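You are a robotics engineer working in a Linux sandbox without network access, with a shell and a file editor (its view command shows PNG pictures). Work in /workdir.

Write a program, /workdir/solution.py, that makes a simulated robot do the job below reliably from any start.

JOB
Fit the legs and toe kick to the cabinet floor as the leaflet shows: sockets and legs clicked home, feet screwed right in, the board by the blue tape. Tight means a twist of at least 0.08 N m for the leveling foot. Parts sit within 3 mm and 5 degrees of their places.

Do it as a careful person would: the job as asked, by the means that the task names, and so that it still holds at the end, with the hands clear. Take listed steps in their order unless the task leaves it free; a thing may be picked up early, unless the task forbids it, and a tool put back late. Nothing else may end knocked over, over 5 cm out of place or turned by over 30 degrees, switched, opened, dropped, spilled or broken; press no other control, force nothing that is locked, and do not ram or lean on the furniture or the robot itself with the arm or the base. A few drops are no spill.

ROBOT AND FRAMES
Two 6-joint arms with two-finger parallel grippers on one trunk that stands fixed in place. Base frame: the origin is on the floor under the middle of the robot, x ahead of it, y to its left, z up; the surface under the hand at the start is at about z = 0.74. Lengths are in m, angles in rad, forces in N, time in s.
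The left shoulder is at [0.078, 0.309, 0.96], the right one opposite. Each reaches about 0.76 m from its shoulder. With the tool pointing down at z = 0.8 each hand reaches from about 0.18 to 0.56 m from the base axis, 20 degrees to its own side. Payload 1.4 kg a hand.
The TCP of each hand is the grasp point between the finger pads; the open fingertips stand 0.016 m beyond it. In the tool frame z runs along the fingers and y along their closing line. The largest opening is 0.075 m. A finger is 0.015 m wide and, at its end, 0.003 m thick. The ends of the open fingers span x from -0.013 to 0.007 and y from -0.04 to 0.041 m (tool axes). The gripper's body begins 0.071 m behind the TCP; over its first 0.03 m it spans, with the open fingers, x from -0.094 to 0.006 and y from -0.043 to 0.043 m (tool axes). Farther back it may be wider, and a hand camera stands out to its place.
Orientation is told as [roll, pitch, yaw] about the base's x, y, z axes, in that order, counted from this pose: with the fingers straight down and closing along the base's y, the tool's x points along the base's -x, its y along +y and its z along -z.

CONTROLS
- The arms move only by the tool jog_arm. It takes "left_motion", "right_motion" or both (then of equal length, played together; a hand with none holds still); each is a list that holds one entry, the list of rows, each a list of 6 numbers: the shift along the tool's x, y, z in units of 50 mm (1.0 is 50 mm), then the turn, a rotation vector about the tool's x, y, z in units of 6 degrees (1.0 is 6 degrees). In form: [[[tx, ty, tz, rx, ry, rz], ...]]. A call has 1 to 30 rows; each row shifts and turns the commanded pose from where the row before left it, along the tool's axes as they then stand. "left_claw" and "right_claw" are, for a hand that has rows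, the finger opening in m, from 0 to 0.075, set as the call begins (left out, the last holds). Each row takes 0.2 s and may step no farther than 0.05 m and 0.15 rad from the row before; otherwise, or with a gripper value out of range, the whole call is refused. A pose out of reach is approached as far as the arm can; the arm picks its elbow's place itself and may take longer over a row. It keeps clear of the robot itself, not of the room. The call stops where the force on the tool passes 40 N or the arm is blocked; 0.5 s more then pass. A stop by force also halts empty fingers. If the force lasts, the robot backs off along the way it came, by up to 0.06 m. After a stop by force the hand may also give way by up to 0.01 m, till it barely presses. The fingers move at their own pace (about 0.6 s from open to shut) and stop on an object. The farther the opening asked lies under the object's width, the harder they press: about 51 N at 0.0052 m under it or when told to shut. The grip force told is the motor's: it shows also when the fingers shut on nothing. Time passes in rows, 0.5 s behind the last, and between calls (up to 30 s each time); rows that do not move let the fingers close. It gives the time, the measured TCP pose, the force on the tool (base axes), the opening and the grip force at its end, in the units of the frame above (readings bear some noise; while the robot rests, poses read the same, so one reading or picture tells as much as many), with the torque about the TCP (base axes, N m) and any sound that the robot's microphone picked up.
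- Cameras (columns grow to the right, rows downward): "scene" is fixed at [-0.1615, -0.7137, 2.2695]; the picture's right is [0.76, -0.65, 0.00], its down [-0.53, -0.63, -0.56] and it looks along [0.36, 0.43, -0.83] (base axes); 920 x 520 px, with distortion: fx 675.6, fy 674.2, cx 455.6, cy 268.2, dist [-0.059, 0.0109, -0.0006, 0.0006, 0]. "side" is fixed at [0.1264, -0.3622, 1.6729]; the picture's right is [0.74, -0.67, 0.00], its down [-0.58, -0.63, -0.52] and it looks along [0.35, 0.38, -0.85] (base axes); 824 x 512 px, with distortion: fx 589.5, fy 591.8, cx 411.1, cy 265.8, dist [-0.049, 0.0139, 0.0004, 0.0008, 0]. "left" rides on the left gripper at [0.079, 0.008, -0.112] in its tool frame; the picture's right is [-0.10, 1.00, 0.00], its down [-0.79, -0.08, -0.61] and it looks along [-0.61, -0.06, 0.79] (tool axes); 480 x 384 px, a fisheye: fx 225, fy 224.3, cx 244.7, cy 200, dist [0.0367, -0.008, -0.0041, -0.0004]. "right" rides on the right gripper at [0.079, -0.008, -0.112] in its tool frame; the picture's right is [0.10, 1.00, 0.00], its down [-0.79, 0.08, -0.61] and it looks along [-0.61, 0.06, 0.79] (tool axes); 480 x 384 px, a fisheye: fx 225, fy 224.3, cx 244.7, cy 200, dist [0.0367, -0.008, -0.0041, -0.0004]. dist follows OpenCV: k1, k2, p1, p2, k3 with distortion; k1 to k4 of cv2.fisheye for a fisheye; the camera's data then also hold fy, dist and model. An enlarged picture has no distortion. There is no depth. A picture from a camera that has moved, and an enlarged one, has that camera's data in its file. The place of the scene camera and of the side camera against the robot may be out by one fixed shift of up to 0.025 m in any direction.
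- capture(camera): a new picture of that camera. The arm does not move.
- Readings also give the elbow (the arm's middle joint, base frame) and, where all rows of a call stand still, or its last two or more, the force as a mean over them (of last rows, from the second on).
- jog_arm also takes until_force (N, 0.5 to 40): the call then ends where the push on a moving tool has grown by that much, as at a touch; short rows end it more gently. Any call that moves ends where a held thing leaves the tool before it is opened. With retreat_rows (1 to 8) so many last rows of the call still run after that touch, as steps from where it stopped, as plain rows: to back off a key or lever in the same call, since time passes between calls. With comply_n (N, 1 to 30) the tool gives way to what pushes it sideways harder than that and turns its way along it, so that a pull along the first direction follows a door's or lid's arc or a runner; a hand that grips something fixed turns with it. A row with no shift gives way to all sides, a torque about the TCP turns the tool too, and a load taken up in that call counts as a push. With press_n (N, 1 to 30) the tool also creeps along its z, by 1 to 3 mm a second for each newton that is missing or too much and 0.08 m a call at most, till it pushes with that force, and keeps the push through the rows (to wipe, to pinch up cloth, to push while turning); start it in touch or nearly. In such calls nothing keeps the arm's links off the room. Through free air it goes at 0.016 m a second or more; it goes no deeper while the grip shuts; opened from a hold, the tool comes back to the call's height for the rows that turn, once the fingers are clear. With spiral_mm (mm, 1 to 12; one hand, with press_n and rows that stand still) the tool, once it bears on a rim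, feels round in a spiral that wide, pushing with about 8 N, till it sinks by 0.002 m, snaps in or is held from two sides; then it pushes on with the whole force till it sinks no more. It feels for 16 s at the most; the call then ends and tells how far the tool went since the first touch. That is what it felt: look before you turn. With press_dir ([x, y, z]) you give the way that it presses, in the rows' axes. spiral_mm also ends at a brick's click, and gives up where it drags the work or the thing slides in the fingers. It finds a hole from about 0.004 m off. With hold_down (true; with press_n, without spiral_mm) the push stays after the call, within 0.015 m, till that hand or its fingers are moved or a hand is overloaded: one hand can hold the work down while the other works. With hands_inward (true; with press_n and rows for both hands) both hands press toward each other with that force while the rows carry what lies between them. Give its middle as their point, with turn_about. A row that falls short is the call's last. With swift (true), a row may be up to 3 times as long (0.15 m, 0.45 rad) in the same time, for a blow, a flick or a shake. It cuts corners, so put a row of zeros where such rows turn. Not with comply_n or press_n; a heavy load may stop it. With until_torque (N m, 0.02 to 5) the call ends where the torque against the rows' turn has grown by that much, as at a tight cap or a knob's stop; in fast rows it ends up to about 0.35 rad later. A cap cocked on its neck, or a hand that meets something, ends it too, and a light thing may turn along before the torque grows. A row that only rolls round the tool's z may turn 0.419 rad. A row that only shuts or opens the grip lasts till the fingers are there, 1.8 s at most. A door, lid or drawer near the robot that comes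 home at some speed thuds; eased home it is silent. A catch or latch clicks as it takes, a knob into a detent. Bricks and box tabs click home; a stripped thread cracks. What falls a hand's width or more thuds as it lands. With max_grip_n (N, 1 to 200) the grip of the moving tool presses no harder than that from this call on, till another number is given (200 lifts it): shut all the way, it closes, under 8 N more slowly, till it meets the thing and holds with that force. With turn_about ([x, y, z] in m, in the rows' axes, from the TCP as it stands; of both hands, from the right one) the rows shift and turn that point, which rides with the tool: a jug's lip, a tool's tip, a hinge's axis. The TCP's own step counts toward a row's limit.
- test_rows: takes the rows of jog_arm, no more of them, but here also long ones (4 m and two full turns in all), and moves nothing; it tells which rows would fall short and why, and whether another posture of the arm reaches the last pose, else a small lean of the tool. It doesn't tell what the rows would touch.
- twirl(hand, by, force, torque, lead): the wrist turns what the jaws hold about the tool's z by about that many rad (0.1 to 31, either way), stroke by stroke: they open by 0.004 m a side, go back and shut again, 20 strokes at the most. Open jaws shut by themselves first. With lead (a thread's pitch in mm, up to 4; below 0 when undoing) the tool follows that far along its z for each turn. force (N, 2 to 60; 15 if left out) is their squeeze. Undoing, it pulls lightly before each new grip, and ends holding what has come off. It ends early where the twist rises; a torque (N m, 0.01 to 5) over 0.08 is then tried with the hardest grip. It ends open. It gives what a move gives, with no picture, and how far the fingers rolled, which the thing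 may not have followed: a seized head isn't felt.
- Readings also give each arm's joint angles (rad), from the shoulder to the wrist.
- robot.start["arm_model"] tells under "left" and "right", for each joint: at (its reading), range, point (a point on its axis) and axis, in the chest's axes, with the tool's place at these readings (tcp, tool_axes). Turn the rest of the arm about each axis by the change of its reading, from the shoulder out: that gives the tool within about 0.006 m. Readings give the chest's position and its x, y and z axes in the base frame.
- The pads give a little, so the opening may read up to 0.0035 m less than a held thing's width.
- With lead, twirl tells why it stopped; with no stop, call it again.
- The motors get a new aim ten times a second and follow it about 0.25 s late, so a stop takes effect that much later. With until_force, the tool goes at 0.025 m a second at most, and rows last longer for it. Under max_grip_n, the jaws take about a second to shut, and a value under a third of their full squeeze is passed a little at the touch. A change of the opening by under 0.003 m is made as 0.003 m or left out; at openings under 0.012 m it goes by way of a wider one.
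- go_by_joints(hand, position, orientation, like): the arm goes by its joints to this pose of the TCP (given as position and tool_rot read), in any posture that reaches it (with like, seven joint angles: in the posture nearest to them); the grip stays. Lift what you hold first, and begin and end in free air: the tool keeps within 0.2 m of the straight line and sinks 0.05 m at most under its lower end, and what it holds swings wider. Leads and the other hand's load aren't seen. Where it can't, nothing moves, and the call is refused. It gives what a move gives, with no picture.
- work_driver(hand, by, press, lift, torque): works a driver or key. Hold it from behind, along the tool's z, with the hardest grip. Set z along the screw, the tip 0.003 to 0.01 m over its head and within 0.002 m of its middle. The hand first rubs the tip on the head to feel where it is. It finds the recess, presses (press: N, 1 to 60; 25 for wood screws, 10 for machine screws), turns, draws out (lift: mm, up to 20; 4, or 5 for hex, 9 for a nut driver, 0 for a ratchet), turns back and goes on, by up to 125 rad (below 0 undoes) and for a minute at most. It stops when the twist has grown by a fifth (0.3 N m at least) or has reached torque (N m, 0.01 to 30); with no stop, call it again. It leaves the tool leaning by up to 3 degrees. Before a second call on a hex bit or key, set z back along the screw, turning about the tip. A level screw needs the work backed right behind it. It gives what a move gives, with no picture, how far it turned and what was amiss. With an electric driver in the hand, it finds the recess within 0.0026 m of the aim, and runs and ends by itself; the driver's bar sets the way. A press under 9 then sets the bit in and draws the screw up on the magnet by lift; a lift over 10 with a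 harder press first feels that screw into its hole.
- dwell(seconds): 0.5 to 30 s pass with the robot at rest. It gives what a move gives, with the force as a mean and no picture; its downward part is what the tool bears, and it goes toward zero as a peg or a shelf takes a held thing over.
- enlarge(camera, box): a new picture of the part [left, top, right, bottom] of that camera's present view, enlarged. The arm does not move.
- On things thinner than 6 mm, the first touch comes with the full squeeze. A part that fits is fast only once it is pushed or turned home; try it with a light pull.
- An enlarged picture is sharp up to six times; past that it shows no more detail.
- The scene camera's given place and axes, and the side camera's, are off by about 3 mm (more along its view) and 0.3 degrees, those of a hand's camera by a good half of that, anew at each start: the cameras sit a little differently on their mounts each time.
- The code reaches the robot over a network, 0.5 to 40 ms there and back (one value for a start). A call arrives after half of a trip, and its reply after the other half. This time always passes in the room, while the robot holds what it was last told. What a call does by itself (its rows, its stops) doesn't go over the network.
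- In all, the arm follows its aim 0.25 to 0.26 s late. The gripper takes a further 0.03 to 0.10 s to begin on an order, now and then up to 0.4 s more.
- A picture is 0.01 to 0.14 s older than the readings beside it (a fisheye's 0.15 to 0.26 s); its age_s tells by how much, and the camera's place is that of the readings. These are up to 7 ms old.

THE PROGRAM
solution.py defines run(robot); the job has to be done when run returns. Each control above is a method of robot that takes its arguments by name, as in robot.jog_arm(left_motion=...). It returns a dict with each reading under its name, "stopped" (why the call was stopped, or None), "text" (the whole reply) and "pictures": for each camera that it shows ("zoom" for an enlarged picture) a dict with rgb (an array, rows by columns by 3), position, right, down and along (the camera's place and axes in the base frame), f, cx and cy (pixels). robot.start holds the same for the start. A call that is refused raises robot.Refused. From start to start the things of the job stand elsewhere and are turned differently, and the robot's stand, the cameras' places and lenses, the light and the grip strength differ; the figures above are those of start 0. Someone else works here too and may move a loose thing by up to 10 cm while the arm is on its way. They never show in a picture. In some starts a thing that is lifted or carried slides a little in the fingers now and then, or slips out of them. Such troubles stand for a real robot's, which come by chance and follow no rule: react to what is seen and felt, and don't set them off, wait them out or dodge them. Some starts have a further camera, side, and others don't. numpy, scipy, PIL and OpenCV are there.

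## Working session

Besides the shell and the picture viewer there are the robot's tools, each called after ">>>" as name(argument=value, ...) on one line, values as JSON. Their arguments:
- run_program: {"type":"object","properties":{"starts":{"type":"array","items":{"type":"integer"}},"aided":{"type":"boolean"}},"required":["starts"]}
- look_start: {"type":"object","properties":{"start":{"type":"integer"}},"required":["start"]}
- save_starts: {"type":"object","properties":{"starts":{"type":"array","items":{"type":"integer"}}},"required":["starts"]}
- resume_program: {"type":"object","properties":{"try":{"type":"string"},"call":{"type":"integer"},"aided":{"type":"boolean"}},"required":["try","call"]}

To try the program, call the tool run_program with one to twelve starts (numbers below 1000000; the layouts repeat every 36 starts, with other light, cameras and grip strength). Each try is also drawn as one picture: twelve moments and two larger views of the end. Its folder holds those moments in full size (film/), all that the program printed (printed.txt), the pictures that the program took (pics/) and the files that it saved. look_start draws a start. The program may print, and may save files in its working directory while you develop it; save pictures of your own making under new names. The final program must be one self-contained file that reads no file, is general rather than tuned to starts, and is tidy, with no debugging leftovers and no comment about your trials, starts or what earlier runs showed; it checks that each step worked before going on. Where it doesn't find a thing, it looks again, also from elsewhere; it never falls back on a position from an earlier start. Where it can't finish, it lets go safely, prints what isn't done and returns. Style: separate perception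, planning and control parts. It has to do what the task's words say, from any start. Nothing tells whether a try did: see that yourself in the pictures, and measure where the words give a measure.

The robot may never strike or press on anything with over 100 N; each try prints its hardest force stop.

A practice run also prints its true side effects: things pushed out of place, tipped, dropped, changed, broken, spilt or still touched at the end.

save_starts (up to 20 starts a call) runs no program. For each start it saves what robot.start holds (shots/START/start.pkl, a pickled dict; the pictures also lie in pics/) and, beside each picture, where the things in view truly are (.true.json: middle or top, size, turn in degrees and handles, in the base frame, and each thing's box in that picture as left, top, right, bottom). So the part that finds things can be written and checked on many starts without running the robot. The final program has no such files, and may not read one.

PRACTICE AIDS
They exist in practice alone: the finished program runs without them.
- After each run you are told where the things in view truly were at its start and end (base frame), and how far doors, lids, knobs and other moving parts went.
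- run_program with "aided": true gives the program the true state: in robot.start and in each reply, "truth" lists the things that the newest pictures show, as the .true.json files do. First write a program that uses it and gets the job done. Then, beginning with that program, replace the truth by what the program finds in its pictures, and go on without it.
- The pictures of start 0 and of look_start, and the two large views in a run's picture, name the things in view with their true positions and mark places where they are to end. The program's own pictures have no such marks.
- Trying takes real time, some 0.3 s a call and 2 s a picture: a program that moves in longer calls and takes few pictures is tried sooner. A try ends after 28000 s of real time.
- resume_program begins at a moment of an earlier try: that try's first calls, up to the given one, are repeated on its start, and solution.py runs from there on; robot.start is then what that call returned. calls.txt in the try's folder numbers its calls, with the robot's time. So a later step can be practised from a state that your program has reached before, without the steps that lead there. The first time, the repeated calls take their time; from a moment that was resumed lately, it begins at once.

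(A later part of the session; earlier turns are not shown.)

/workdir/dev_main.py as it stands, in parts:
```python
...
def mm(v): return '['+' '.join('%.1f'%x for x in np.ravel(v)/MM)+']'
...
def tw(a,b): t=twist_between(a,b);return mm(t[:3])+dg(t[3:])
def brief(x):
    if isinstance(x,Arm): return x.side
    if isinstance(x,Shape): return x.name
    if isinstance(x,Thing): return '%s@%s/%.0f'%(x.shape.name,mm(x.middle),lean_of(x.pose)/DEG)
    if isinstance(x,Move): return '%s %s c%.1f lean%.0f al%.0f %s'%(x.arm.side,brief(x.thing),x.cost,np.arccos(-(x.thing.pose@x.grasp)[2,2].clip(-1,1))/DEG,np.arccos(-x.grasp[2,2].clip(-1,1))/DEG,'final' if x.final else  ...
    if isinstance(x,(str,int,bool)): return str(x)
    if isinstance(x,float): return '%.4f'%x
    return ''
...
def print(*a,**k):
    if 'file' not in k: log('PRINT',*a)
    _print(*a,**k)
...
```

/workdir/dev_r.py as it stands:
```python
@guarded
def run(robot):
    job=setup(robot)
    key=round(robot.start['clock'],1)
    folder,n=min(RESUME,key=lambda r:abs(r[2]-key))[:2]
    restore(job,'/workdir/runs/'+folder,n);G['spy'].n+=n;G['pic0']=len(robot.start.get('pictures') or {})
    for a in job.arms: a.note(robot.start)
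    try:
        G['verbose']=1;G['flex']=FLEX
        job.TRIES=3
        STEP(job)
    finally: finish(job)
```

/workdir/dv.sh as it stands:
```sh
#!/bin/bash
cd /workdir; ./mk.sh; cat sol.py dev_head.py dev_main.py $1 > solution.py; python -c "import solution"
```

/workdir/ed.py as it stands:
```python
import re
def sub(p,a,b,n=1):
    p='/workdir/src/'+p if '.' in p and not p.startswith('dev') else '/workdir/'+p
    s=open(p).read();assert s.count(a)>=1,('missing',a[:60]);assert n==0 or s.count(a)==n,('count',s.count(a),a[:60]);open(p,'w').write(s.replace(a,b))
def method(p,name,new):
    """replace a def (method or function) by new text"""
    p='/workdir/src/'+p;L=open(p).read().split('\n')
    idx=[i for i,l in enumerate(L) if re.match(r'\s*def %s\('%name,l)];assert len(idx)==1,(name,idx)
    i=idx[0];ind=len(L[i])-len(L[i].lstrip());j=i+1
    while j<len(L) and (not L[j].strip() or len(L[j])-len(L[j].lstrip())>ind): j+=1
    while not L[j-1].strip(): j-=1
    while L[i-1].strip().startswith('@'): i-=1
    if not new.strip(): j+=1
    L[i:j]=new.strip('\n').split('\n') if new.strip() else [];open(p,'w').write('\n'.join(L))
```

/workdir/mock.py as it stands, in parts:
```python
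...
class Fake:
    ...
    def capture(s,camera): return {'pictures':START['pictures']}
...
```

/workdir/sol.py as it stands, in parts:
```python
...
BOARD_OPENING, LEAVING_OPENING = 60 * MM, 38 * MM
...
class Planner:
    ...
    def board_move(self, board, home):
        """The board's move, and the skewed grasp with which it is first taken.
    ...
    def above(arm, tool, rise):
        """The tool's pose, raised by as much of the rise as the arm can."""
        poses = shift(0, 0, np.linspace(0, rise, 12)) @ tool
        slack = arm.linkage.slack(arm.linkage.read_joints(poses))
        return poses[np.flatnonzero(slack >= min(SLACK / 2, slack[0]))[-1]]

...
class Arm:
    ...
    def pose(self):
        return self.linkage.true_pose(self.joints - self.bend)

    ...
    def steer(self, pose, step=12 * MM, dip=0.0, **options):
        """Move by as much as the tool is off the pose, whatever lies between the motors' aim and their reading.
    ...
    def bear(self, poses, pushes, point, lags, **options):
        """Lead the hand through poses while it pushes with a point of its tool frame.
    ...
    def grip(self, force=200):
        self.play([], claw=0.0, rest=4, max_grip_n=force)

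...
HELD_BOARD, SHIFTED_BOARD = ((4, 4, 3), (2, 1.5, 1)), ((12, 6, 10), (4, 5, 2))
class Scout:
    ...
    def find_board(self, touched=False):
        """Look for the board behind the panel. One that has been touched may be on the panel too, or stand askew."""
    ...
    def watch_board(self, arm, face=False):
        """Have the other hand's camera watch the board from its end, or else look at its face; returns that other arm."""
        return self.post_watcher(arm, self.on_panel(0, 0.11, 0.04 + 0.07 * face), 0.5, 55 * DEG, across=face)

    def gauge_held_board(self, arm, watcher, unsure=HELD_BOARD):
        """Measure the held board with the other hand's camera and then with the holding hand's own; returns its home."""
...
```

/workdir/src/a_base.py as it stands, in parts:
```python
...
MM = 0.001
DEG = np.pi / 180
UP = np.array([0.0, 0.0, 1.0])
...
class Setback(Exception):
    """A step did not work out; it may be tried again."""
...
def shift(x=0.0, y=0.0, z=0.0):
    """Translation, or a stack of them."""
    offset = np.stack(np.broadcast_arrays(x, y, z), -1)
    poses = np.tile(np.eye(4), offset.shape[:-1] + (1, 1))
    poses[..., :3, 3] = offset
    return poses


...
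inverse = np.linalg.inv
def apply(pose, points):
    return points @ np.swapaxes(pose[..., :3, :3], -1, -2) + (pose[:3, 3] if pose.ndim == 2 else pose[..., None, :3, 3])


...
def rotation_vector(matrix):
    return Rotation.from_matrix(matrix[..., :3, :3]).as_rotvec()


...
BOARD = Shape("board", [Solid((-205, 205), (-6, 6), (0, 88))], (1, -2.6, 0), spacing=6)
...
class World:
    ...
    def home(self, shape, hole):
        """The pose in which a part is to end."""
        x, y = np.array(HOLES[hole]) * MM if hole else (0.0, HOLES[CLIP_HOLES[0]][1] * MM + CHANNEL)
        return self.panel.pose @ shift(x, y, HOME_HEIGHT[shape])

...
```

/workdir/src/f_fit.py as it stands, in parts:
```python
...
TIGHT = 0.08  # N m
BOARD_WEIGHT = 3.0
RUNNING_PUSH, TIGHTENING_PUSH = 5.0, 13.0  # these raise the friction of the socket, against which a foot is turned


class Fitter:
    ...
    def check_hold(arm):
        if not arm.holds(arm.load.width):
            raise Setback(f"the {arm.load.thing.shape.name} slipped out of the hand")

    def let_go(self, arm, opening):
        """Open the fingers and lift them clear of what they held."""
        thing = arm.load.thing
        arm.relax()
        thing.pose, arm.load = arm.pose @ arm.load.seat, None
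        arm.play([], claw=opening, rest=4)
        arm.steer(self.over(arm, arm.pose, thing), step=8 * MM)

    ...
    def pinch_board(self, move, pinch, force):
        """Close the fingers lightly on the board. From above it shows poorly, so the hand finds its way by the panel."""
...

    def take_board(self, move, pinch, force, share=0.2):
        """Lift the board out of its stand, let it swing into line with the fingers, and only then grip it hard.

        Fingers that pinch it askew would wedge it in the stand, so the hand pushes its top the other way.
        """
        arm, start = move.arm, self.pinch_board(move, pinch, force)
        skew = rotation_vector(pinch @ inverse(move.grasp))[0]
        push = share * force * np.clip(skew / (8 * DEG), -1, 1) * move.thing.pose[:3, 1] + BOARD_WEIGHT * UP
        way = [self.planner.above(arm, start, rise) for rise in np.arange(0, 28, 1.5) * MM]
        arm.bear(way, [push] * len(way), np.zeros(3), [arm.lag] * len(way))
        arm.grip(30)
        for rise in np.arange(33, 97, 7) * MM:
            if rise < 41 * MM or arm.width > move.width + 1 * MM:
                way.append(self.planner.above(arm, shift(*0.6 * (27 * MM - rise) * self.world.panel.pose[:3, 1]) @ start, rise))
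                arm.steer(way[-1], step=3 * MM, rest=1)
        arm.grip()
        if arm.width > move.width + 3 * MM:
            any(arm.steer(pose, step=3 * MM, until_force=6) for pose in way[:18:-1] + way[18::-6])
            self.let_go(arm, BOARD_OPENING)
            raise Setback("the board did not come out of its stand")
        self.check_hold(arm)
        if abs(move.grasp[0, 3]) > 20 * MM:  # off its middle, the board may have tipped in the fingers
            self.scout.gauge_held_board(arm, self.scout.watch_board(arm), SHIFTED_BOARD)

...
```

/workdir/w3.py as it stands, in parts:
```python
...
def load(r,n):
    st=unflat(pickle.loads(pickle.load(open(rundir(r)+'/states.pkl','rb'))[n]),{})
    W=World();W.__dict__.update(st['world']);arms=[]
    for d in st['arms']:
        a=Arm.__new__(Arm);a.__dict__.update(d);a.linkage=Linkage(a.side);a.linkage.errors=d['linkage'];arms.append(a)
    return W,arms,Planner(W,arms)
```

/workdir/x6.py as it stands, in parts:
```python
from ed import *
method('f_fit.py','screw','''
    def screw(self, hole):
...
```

View /workdir/v/a.png

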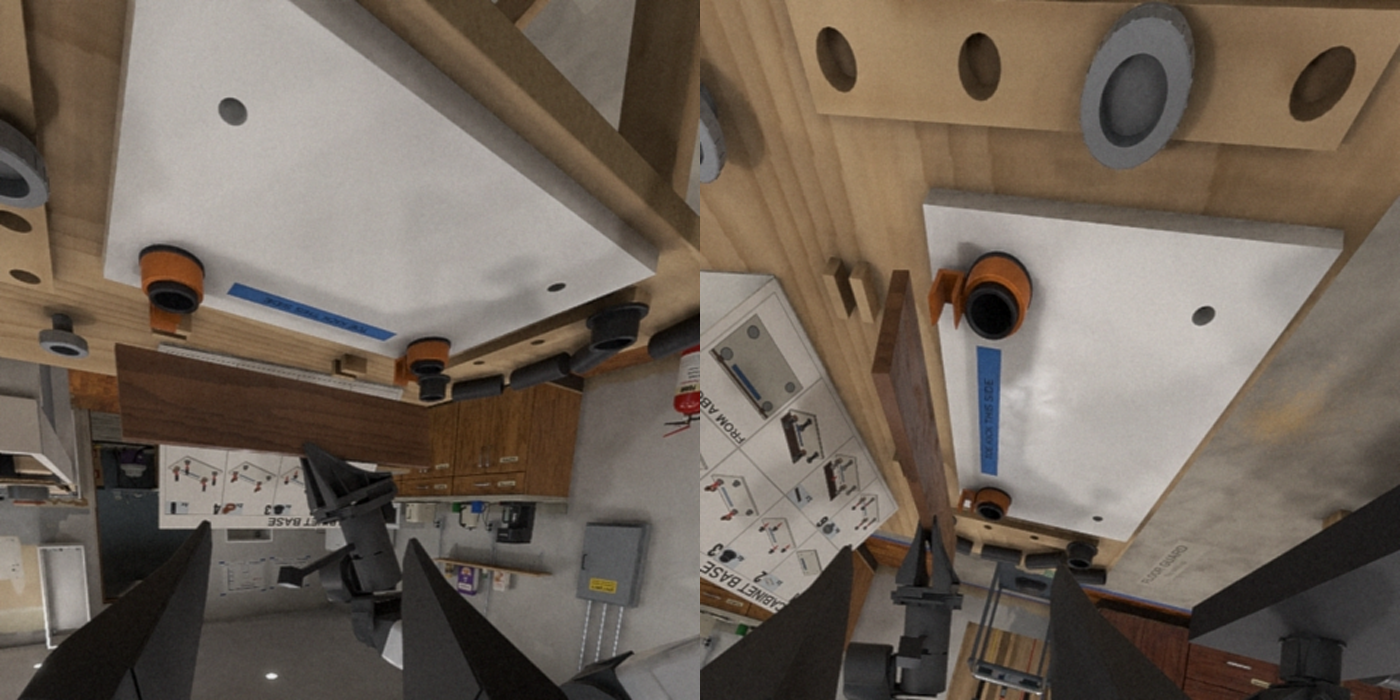

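```bash
cd /workdir; cat > e2.py <<'E'
from ed import *
method('f_fit.py','take_board','''
    def take_board(self, move, pinch, force, say=lambda *a: None):
        """Lift the board out of its stand, let it swing into line with the fingers, and only then grip it hard.

        Fingers that pinch it askew would wedge it in the stand, so the hand pushes its top back until it stands free.
        """
        arm, start = move.arm, self.pinch_board(move, pinch, force)
        skew = rotation_vector(pinch @ inverse(move.grasp))[0]
        outward, point = move.thing.pose[:3, 1] * np.sign(skew), apply(inverse(pinch), 76 * MM * UP)
        relief, way = 0.2 * force * min(abs(skew) / (12 * DEG), 1), []
        say('pinched', start, point, relief)
        for rise in np.r_[0, 0, 2:31:3] * MM:
            lean = np.interp(rise, [10 * MM, 22 * MM, 30 * MM], [0, 0.45, 0.8]) * abs(skew)
            way.append(self.planner.above(arm, shift(*-76 * MM * lean * outward) @ start, rise))
            arm.bear(way[-1:], [relief * outward + (BOARD_WEIGHT + 0.3 * relief) * (rise > 0) * UP], point, [arm.lag])
            say('rise %.0f' % (rise / MM), start, point, relief)
            if rise > 20 * MM and arm.width < move.width + 1.5 * MM:
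                break
            relief = np.clip(relief + WRIST_STIFFNESS * (apply(way[-1], point) - apply(arm.pose, point)) @ outward, 0, force / 2)
        for rise in np.array([36, 50, 70, 90]) * MM:
            if rise < 40 * MM or arm.width > move.width + 1 * MM:
                way.append(self.planner.above(arm, shift(*-(76 * MM * abs(skew) + 0.3 * (rise - 36 * MM)) * outward) @ start, rise))
                arm.bear(way[-1:], [BOARD_WEIGHT * UP], point, [arm.lag])
                say('rise %.0f' % (rise / MM), start, point, 0)
        arm.grip()
        say('hard', start, point, 0)
        if arm.width > move.width + 3 * MM:
            any(arm.steer(pose, step=3 * MM, until_force=6) for pose in way[::-2])
            self.let_go(arm, BOARD_OPENING)
            raise Setback("the board did not come out of its stand")
        self.check_hold(arm)
        if abs(move.grasp[0, 3]) > 20 * MM:  # off its middle, the board may have tipped in the fingers
            self.scout.gauge_held_board(arm, self.scout.watch_board(arm), SHIFTED_BOARD)
''')
sub('f_fit.py','BOARD_WEIGHT = 3.0\n','BOARD_WEIGHT = 3.0\nWRIST_STIFFNESS = 180.0  # N/m, against a push from the side on the fingers\n')
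E
python e2.py; cat > dev_x.py <<'E'
RESUME=[('039_start28',251,439.1),('039_start10',235,370.1),('039_start15',228,337.6),('039_start5',238,377.3)]
FLEX=False
def tb():
    G['spy'].capture(camera='scene');T=G['spy'].truth;T=T['things'] if isinstance(T,dict) else T
    return [('%.0f %.0f %.0f t%d y%d %s'%(*np.array(t['centre'])/MM,t['tilt'],t['yaw'],(np.array(t['foot_top_z'])/MM-740).round().astype(int))) for t in T if t['name']=='toe kick board']
def STEP(job):
    G['verbose']=0;F,S,W=job.fitter,job.scout,job.world
    move,pinch=job.planner.board_move(S.find_board(),W.home(BOARD,None));arm=move.arm
    print(brief(move),'skew %.0f along %.0f'%(rotation_vector(pinch@inverse(move.grasp))[0]/DEG,move.grasp[0,3]/MM),tb())
    def say(tag,start,point,relief):
        print(tag,'%.1fN'%relief,mm((apply(arm.pose,point)-apply(start,point))@W.panel.pose[:3,:3]),'w%.1f'%(arm.width/MM),'Fz%.0f'%arm.force[2],*tb())
    F.take_board(move,pinch,20,say)
    old=arm.load.seat.copy();S.gauge_held_board(arm,S.watch_board(arm,face=True),SHIFTED_BOARD);print('seat',tw(old@shift(0,0,.076),arm.load.seat@shift(0,0,.076)))
E
cat dev_f.py dev_x.py dev_r.py > dev_y.py; ./dv.sh dev_y.py
```

```text
(no output)
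```

>>> resume_program(try="039_start28", call=251, aided=true)

```text
start 28: the program ran to its end; ended at 498 s after 48 calls; force stops 0; side effects: lg kick is still touched; picture: runs/046_start28/film.png
truly, at the start (base frame, m): cabinet floor middle [0.483, 0.116, 0.749], turned -89.0 degrees; toe kick clip middle [0.775, -0.149, 0.755], turned -93.0 degrees; toe kick clip middle [0.739, -0.233, 0.755], turned -72.0 degrees; toe kick board middle [0.668, 0.12, 0.784], turned -90.0 degrees; leg socket middle [0.366, 0.426, 0.762], turned 25.0 degrees; cabinet leg middle [0.435, 0.524, 0.756], turned -6.0 degrees; leveling foot middle [0.363, -0.341, 0.759], turned 161.0 degrees; leg socket middle [0.458, 0.388, 0.763], turned -90.0 degrees; cabinet leg middle [0.521, 0.493, 0.78], turned -105.0 degrees; leveling foot middle [0.372, -0.147, 0.759], turned -26.0 degrees; leg socket middle [0.543, 0.388, 0.763], turned -90.0 degrees; cabinet leg middle [0.654, 0.468, 0.756], turned -106.0 degrees; leveling foot middle [0.522, -0.196, 0.759], turned 57.0 degrees; leg socket middle [0.628, 0.388, 0.763], turned -90.0 degrees; cabinet leg middle [0.726, 0.464, 0.756], turned -34.0 degrees; leveling foot middle [0.479, -0.282, 0.759], turned 62.0 degrees
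truly, at the end (base frame, m): cabinet floor middle [0.452, 0.116, 0.749], turned -90.0 degrees; toe kick clip middle [0.542, -0.039, 0.778], turned -91.0 degrees; toe kick clip middle [0.542, 0.27, 0.779], turned -91.0 degrees; toe kick board middle [0.649, 0.124, 0.812], turned -88.0 degrees; leg socket middle [0.53, -0.039, 0.767], turned -43.0 degrees; cabinet leg middle [0.435, 0.524, 0.756], turned -6.0 degrees; leveling foot middle [0.363, -0.341, 0.759], turned 161.0 degrees; leg socket middle [0.531, 0.271, 0.767], turned 169.0 degrees; cabinet leg middle [0.521, 0.493, 0.78], turned -105.0 degrees; leveling foot middle [0.372, -0.147, 0.759], turned -26.0 degrees; leg socket middle [0.543, 0.388, 0.763], turned -90.0 degrees; cabinet leg middle [0.654, 0.468, 0.756], turned -106.0 degrees; leveling foot middle [0.522, -0.196, 0.759], turned 57.0 degrees; leg socket middle [0.628, 0.388, 0.763], turned -90.0 degrees; cabinet leg middle [0.726, 0.464, 0.756], turned -34.0 degrees; leveling foot middle [0.479, -0.282, 0.759], turned 62.0 degrees
left board@[670.9 121.8 783.7]/0 c10.7 lean20 al20 final skew 30 along -2 ['668 120 784 t0 y-90 [ 0 88]']
pinched 4.0N [3.6 -4.8 0.0] w19.9 Fz2 666 119 784 t5 y-90 [ 0 89]
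rise 0 4.0N [1.5 -4.2 0.2] w19.6 Fz2 665 119 784 t5 y-90 [ 0 89]
rise 0 4.8N [1.7 -3.9 0.3] w19.6 Fz4 665 119 784 t5 y-90 [ 0 89]
rise 2 5.5N [1.8 -2.5 1.4] w19.9 Fz-4 666 119 785 t4 y-90 [ 0 89]
rise 5 5.9N [1.8 -1.7 4.7] w19.9 Fz-3 667 119 787 t3 y-90 [ 2 93]
rise 8 6.2N [1.7 -1.5 5.4] w19.9 Fz-5 667 119 787 t3 y-90 [ 2 93]
rise 11 6.5N [1.5 -2.5 9.6] w19.8 Fz-5 666 119 791 t4 y-90 [ 5 97]
rise 14 6.7N [1.5 -3.2 15.9] w19.6 Fz-5 666 120 796 t4 y-90 [  8 104]
rise 17 6.2N [2.2 -6.0 20.1] w18.8 Fz-5 665 120 799 t6 y-90 [  9 110]
rise 20 5.4N [2.0 -9.4 22.5] w18.1 Fz-5 663 120 801 t8 y-90 [ 11 112]
rise 23 4.4N [1.7 -13.6 25.7] w16.7 Fz-4 662 120 804 t12 y-91 [ 12 115]
rise 26 3.3N [0.8 -20.9 26.7] w14.8 Fz-4 658 120 805 t18 y-91 [ 16 114]
rise 29 2.6N [-0.1 -20.7 34.1] w12.0 Fz-3 669 121 815 t32 y-88 [ 32 117]
rise 36 0.0N [-0.3 -39.0 33.1] w12.0 Fz-3 650 124 812 t30 y-88 [ 28 117]
hard 0.0N [-0.6 -39.7 32.8] w11.8 Fz-3 649 125 812 t29 y-88 [ 27 117]
seat [-3.5 -0.9 7.9][0.8 -1.3 0.3]
t 498 n 299 fitted 12
```

>>> resume_program(try="039_start10", call=235, aided=true)

```text
start 10: the program ran to its end; ended at 432 s after 45 calls; force stops 0; side effects: none; picture: runs/047_start10/film.png
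truly, at the start (base frame, m): cabinet floor middle [0.479, 0.01, 0.749], turned -94.0 degrees; toe kick clip middle [0.37, -0.42, 0.755], turned 125.0 degrees; toe kick clip middle [0.63, -0.323, 0.755], turned -83.0 degrees; toe kick board middle [0.668, 0.02, 0.784], turned -90.0 degrees; leg socket middle [0.373, 0.288, 0.763], turned -90.0 degrees; cabinet leg middle [0.385, 0.361, 0.756], turned -176.0 degrees; leveling foot middle [0.495, -0.326, 0.759], turned -34.0 degrees; leg socket middle [0.458, 0.288, 0.763], turned -90.0 degrees; cabinet leg middle [0.463, 0.35, 0.78], turned -84.0 degrees; leveling foot middle [0.457, -0.248, 0.759], turned -90.0 degrees; leg socket middle [0.543, 0.288, 0.763], turned -90.0 degrees; cabinet leg middle [0.549, 0.392, 0.756], turned -39.0 degrees; leveling foot middle [0.727, -0.411, 0.759], turned 170.0 degrees; leg socket middle [0.628, 0.288, 0.763], turned -90.0 degrees; cabinet leg middle [0.648, 0.373, 0.78], turned -96.0 degrees; leveling foot middle [0.471, -0.42, 0.759], turned 48.0 degrees
truly, at the end (base frame, m): cabinet floor middle [0.447, 0.011, 0.749], turned -95.0 degrees; toe kick clip middle [0.524, -0.151, 0.778], turned -94.0 degrees; toe kick clip middle [0.548, 0.159, 0.779], turned -97.0 degrees; toe kick board middle [0.667, 0.022, 0.784], turned -90.0 degrees; leg socket middle [0.536, 0.159, 0.767], turned 164.0 degrees; cabinet leg middle [0.385, 0.361, 0.756], turned -176.0 degrees; leveling foot middle [0.495, -0.326, 0.759], turned -34.0 degrees; leg socket middle [0.458, 0.288, 0.763], turned -90.0 degrees; cabinet leg middle [0.463, 0.35, 0.78], turned -84.0 degrees; leveling foot middle [0.457, -0.248, 0.759], turned -90.0 degrees; leg socket middle [0.512, -0.15, 0.767], turned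 -134.0 degrees; cabinet leg middle [0.549, 0.392, 0.756], turned -39.0 degrees; leveling foot middle [0.727, -0.411, 0.759], turned 170.0 degrees; leg socket middle [0.628, 0.288, 0.763], turned -90.0 degrees; cabinet leg middle [0.648, 0.373, 0.78], turned -96.0 degrees; leveling foot middle [0.471, -0.42, 0.759], turned 48.0 degrees
right board@[671.0 18.0 783.9]/0 c10.5 lean40 al40 final skew 30 along 37 ['668 20 784 t0 y-90 [ 0 88]']
pinched 4.0N [-2.2 -3.2 1.2] w20.7 Fz2 667 21 784 t2 y-90 [ 0 88]
rise 0 4.0N [-0.3 -0.8 1.8] w20.7 Fz4 668 21 784 t2 y-90 [ 0 88]
rise 0 4.1N [-0.8 -0.2 1.8] w21.1 Fz5 668 21 784 t1 y-90 [ 0 88]
rise 2 4.2N [-1.4 0.8 5.0] w20.3 Fz-1 669 22 784 t0 y-90 [ 0 88]
rise 5 4.0N [-3.2 2.8 15.0] w14.4 Fz-1 671 22 784 t5 y-90 [ 0 89]
rise 8 3.4N [-5.7 19.3 31.5] w0.0 Fz1 667 22 784 t0 y-90 [ 0 88]
rise 11 0.0N [-4.4 4.8 22.9] w0.0 Fz-1 667 22 784 t0 y-90 [ 0 88]
rise 14 0.0N [-3.3 -0.8 23.4] w0.0 Fz-1 667 22 784 t0 y-90 [ 0 88]
rise 17 0.0N [-2.6 -5.4 26.9] w0.0 Fz-1 667 22 784 t0 y-90 [ 0 88]
rise 20 0.0N [-3.5 -10.3 29.3] w0.0 Fz-1 667 22 784 t0 y-90 [ 0 88]
rise 23 0.0N [-2.6 -14.7 33.5] w0.0 Fz-1 667 22 784 t0 y-90 [ 0 88]
rise 36 0.0N [-2.4 -34.4 44.7] w0.0 Fz-0 667 22 784 t0 y-90 [ 0 88]
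hard 0.0N [-2.5 -34.4 44.7] w0.0 Fz-1 667 22 784 t0 y-90 [ 0 88]
t 432 n 280 fitted 12
CRASH Setback('the board slipped out of the hand') [('STEP', 2920), ('g', 2718), ('take_board', 2338), ('check_hold', 2092)]
```

```bash
cd /workdir; ls; wc -l src/*.py; cat src/g_job.py
```

```text
__pycache__
cal.pkl
cal2.pkl
dev_1.py
dev_2.py
dev_b.py
dev_c.py
dev_f.py
dev_head.py
dev_lean.py
dev_main.py
dev_r.py
dev_s.py
dev_survey.py
dev_t.py
dev_x.py
dev_y.py
devcam.py
devexp.py
devkin.py
devlib.py
dv.sh
e1.py
e2.py
ed.py
lg.sh
lib_truth.py
log.txt
m0.txt
m1.txt
mk.sh
mock.py
pics
runs
shots
show_truth.py
sol.py
solution.py
src
src_bak1
src_bak10
src_bak2
src_bak3
src_bak4
src_bak5
src_bak6
src_bak7
src_bak8
src_bak9
start0
t1.py
t2.py
t3.py
t4.py
t5.py
t6.py
t7.py
t8.py
t9.py
u1.py
u2.py
u3.py
u4.py
u5.py
u6.py
u7.py
u8.py
u9.py
v
w0.py
w1.py
w2.py
w3.py
w4.py
w5.py
w6.py
x1.py
x10.py
x11.py
x12.py
x13.py
x14.py
x15.py
x16.py
x17.py
x18.py
x19.py
x2.py
x20.py
x21.py
x22.py
x23.py
x24.py
x25.py
x26.py
x27.py
x28.py
x29.py
x3.py
x30.py
x31.py
x32.py
x33.py
x34.py
x35.py
x4.py
x40.py
x41.py
x42.py
x43.py
x44.py
x5.py
x6.py
x7.py
x8.py
x9.py
y1.py
y2.py
z1.py
z2.py
z3.py
z4.py
z5.py
   472 src/a_base.py
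   440 src/b_see.py
   453 src/c_plan.py
   261 src/d_act.py
   395 src/e_job.py
   496 src/f_fit.py
   157 src/g_job.py
  2674 total


# ======================================================================================
# The job
# ======================================================================================


class Job:
    """Takes the leaflet's steps in their order, and goes on after a setback."""

    TRIES = 8

    def __init__(self, robot):
        self.world = World()
        self.arms = [Arm(robot, side) for side in ("left", "right")]
        self.planner = Planner(self.world, self.arms)
        self.scout = Scout(self.world, self.arms, self.planner)
        self.fitter = Fitter(self.world, self.planner, self.scout)

    @property
    def holder(self):
        return next((arm for arm in self.arms if arm.load), None)

    # ---------------------------------------------------------------- the steps

    def prepare(self, attempt):
        self.scout.learn_arms()
        self.scout.survey()

    def make_room(self, attempt):
        """Draw the panel nearer where its far side is at the end of the arms' reach."""
        pull = None if attempt else self.planner.panel_pull()
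        if pull:
            self.fitter.pull_panel(*pull)

    def bring(self, shape, hole, attempt):
        """Make one move toward having a part of that shape in its place."""
        if self.world.last_seen is not None or not self.world.at_hand(shape):
            self.scout.look_into(shape, hole)
            self.scout.find_missing()
        for thing in self.world.at_hand(shape):
            self.scout.learn_ends(thing)
        things = [thing for thing in self.world.at_hand(shape) if thing.ends_known]
        if not things:
            raise Setback(f"no {shape.name} is at hand")
        self.world.move_panel(level(self.world.panel.pose, PANEL_Z))
        home = self.world.home(shape, hole)
        in_place = [thing for thing in things if np.linalg.norm((thing.middle - place_of(home))[:2]) < 30 * MM]
        on_panel = [thing for thing in things if self.world.support(thing.middle) == PANEL_Z]
        moves = (self.planner.next_move(choice, home, attempt) for choice in (in_place, on_panel, things) if choice)
        move = next(filter(None, moves), None)
        if move is None:
            self.fitter.rake(*self.planner.rake(things))
        elif move.final and shape in CLICKING and attempt % 3 < 2 and move.thing.sunk_into(home):
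            self.fitter.press_again(move, hole)
        else:
            self.fitter.take(move)
            if move.final:
                self.fitter.insert(move.arm, hole, 1.2 if attempt or shape is FOOT else 0.5)
            else:
                self.fitter.set_down(move.arm, move.goal)

    def fit(self, shape, hole, attempt):
        for _ in range(8):
            if (shape, hole) not in self.world.fitted:
                self.bring(shape, hole, attempt)
        if (shape, hole) not in self.world.fitted:
            raise Setback(f"no {shape.name} could be brought to its place")
        if shape is FOOT:
            self.fitter.screw(hole)

    def fit_board(self, attempt):
        """Take the board and put it in; one that is in hand from an earlier try is taken anew only now and then."""
        if attempt % 4 == 3 and self.holder:
            self.fitter.put_aside(self.holder)
        if not self.holder:
            move, pinch = self.planner.board_move(self.scout.find_board(touched=attempt > 0), self.world.home(BOARD, None))
            self.fitter.take_board(move, pinch, (12, 20, 30)[attempt % 3])
        self.fitter.insert_board(self.holder)

    # ---------------------------------------------------------------- their order

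    def undone(self):
        """The parts that are not yet home, in the leaflet's order; within one kind, the far places come first."""
        def reach(hole):
            return min(np.linalg.norm(place_of(self.world.home(BOARD, hole)) - arm.linkage.base) for arm in self.arms)

        return [(shape, hole) for shape, holes in PLACES.items()
                for hole in (sorted(holes, key=reach, reverse=True) if self.world.panel else holes)
                if (shape, hole) not in self.world.fitted or shape is FOOT and hole not in self.world.screwed]

    def recover(self):
        """Free the hands after a setback, and find again what has gone astray."""
        for arm in self.arms:
            if arm.load and arm.width < arm.load.width and not arm.holds(arm.load.width):
                self.world.last_seen, arm.load = place_of(arm.pose), None
            self.fitter.back_off(arm)
            if arm.stalls > 2 and not arm.load:
                arm.unwind(PARKED)
        if self.world.panel:
            self.scout.check_panel()
        for arm in self.arms:
            if arm.load and arm.load.thing.shape is not BOARD:
                self.fitter.put_aside(arm)

    def persist(self, step, *args):
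        """Try a step until it works; returns whether it did."""
        for attempt in range(self.TRIES):
            try:
                if attempt:
                    self.recover()
                step(*args, attempt)
                return True
            except (Setback, ValueError) as setback:
                print(f"Setback: {setback}.")
        return False

    def work(self):
        for _ in range(2 * len(self.undone())):
            if any(arm.pops for arm in self.arms):
                self.persist(lambda attempt: self.scout.check_clicked())
            if not self.undone():
                return
            shape, hole = self.undone()[0]
            if not (self.persist(self.fit_board) if shape is BOARD else self.persist(self.fit, shape, hole)):
                return

    def withdraw(self, attempt):
        """Bring the hands clear of the work, after setting down what they hold."""
        for arm in self.arms:
            if arm.load:
                self.fitter.back_off(arm)
                self.fitter.put_aside(arm)
            self.fitter.back_off(arm)
            self.scout.park(arm)

    def give_up(self):
        for arm in self.arms:
            with suppress(Setback):
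                if arm.load:
                    self.fitter.lower_and_let_go(arm)
                self.fitter.back_off(arm)

    def report(self):
        for shape, hole in self.undone():
            print(f"Not done: the {shape.name}" + (f" at the {hole} hole." if hole else "."))
        if not self.undone():
            print("Done: the sockets, clips, legs, feet and the board are fitted.")


def run(robot):
    job = Job(robot)
    if job.persist(job.prepare) and job.persist(job.make_room):
        job.work()
    if not job.persist(job.withdraw):
        job.give_up()
    job.report()
```

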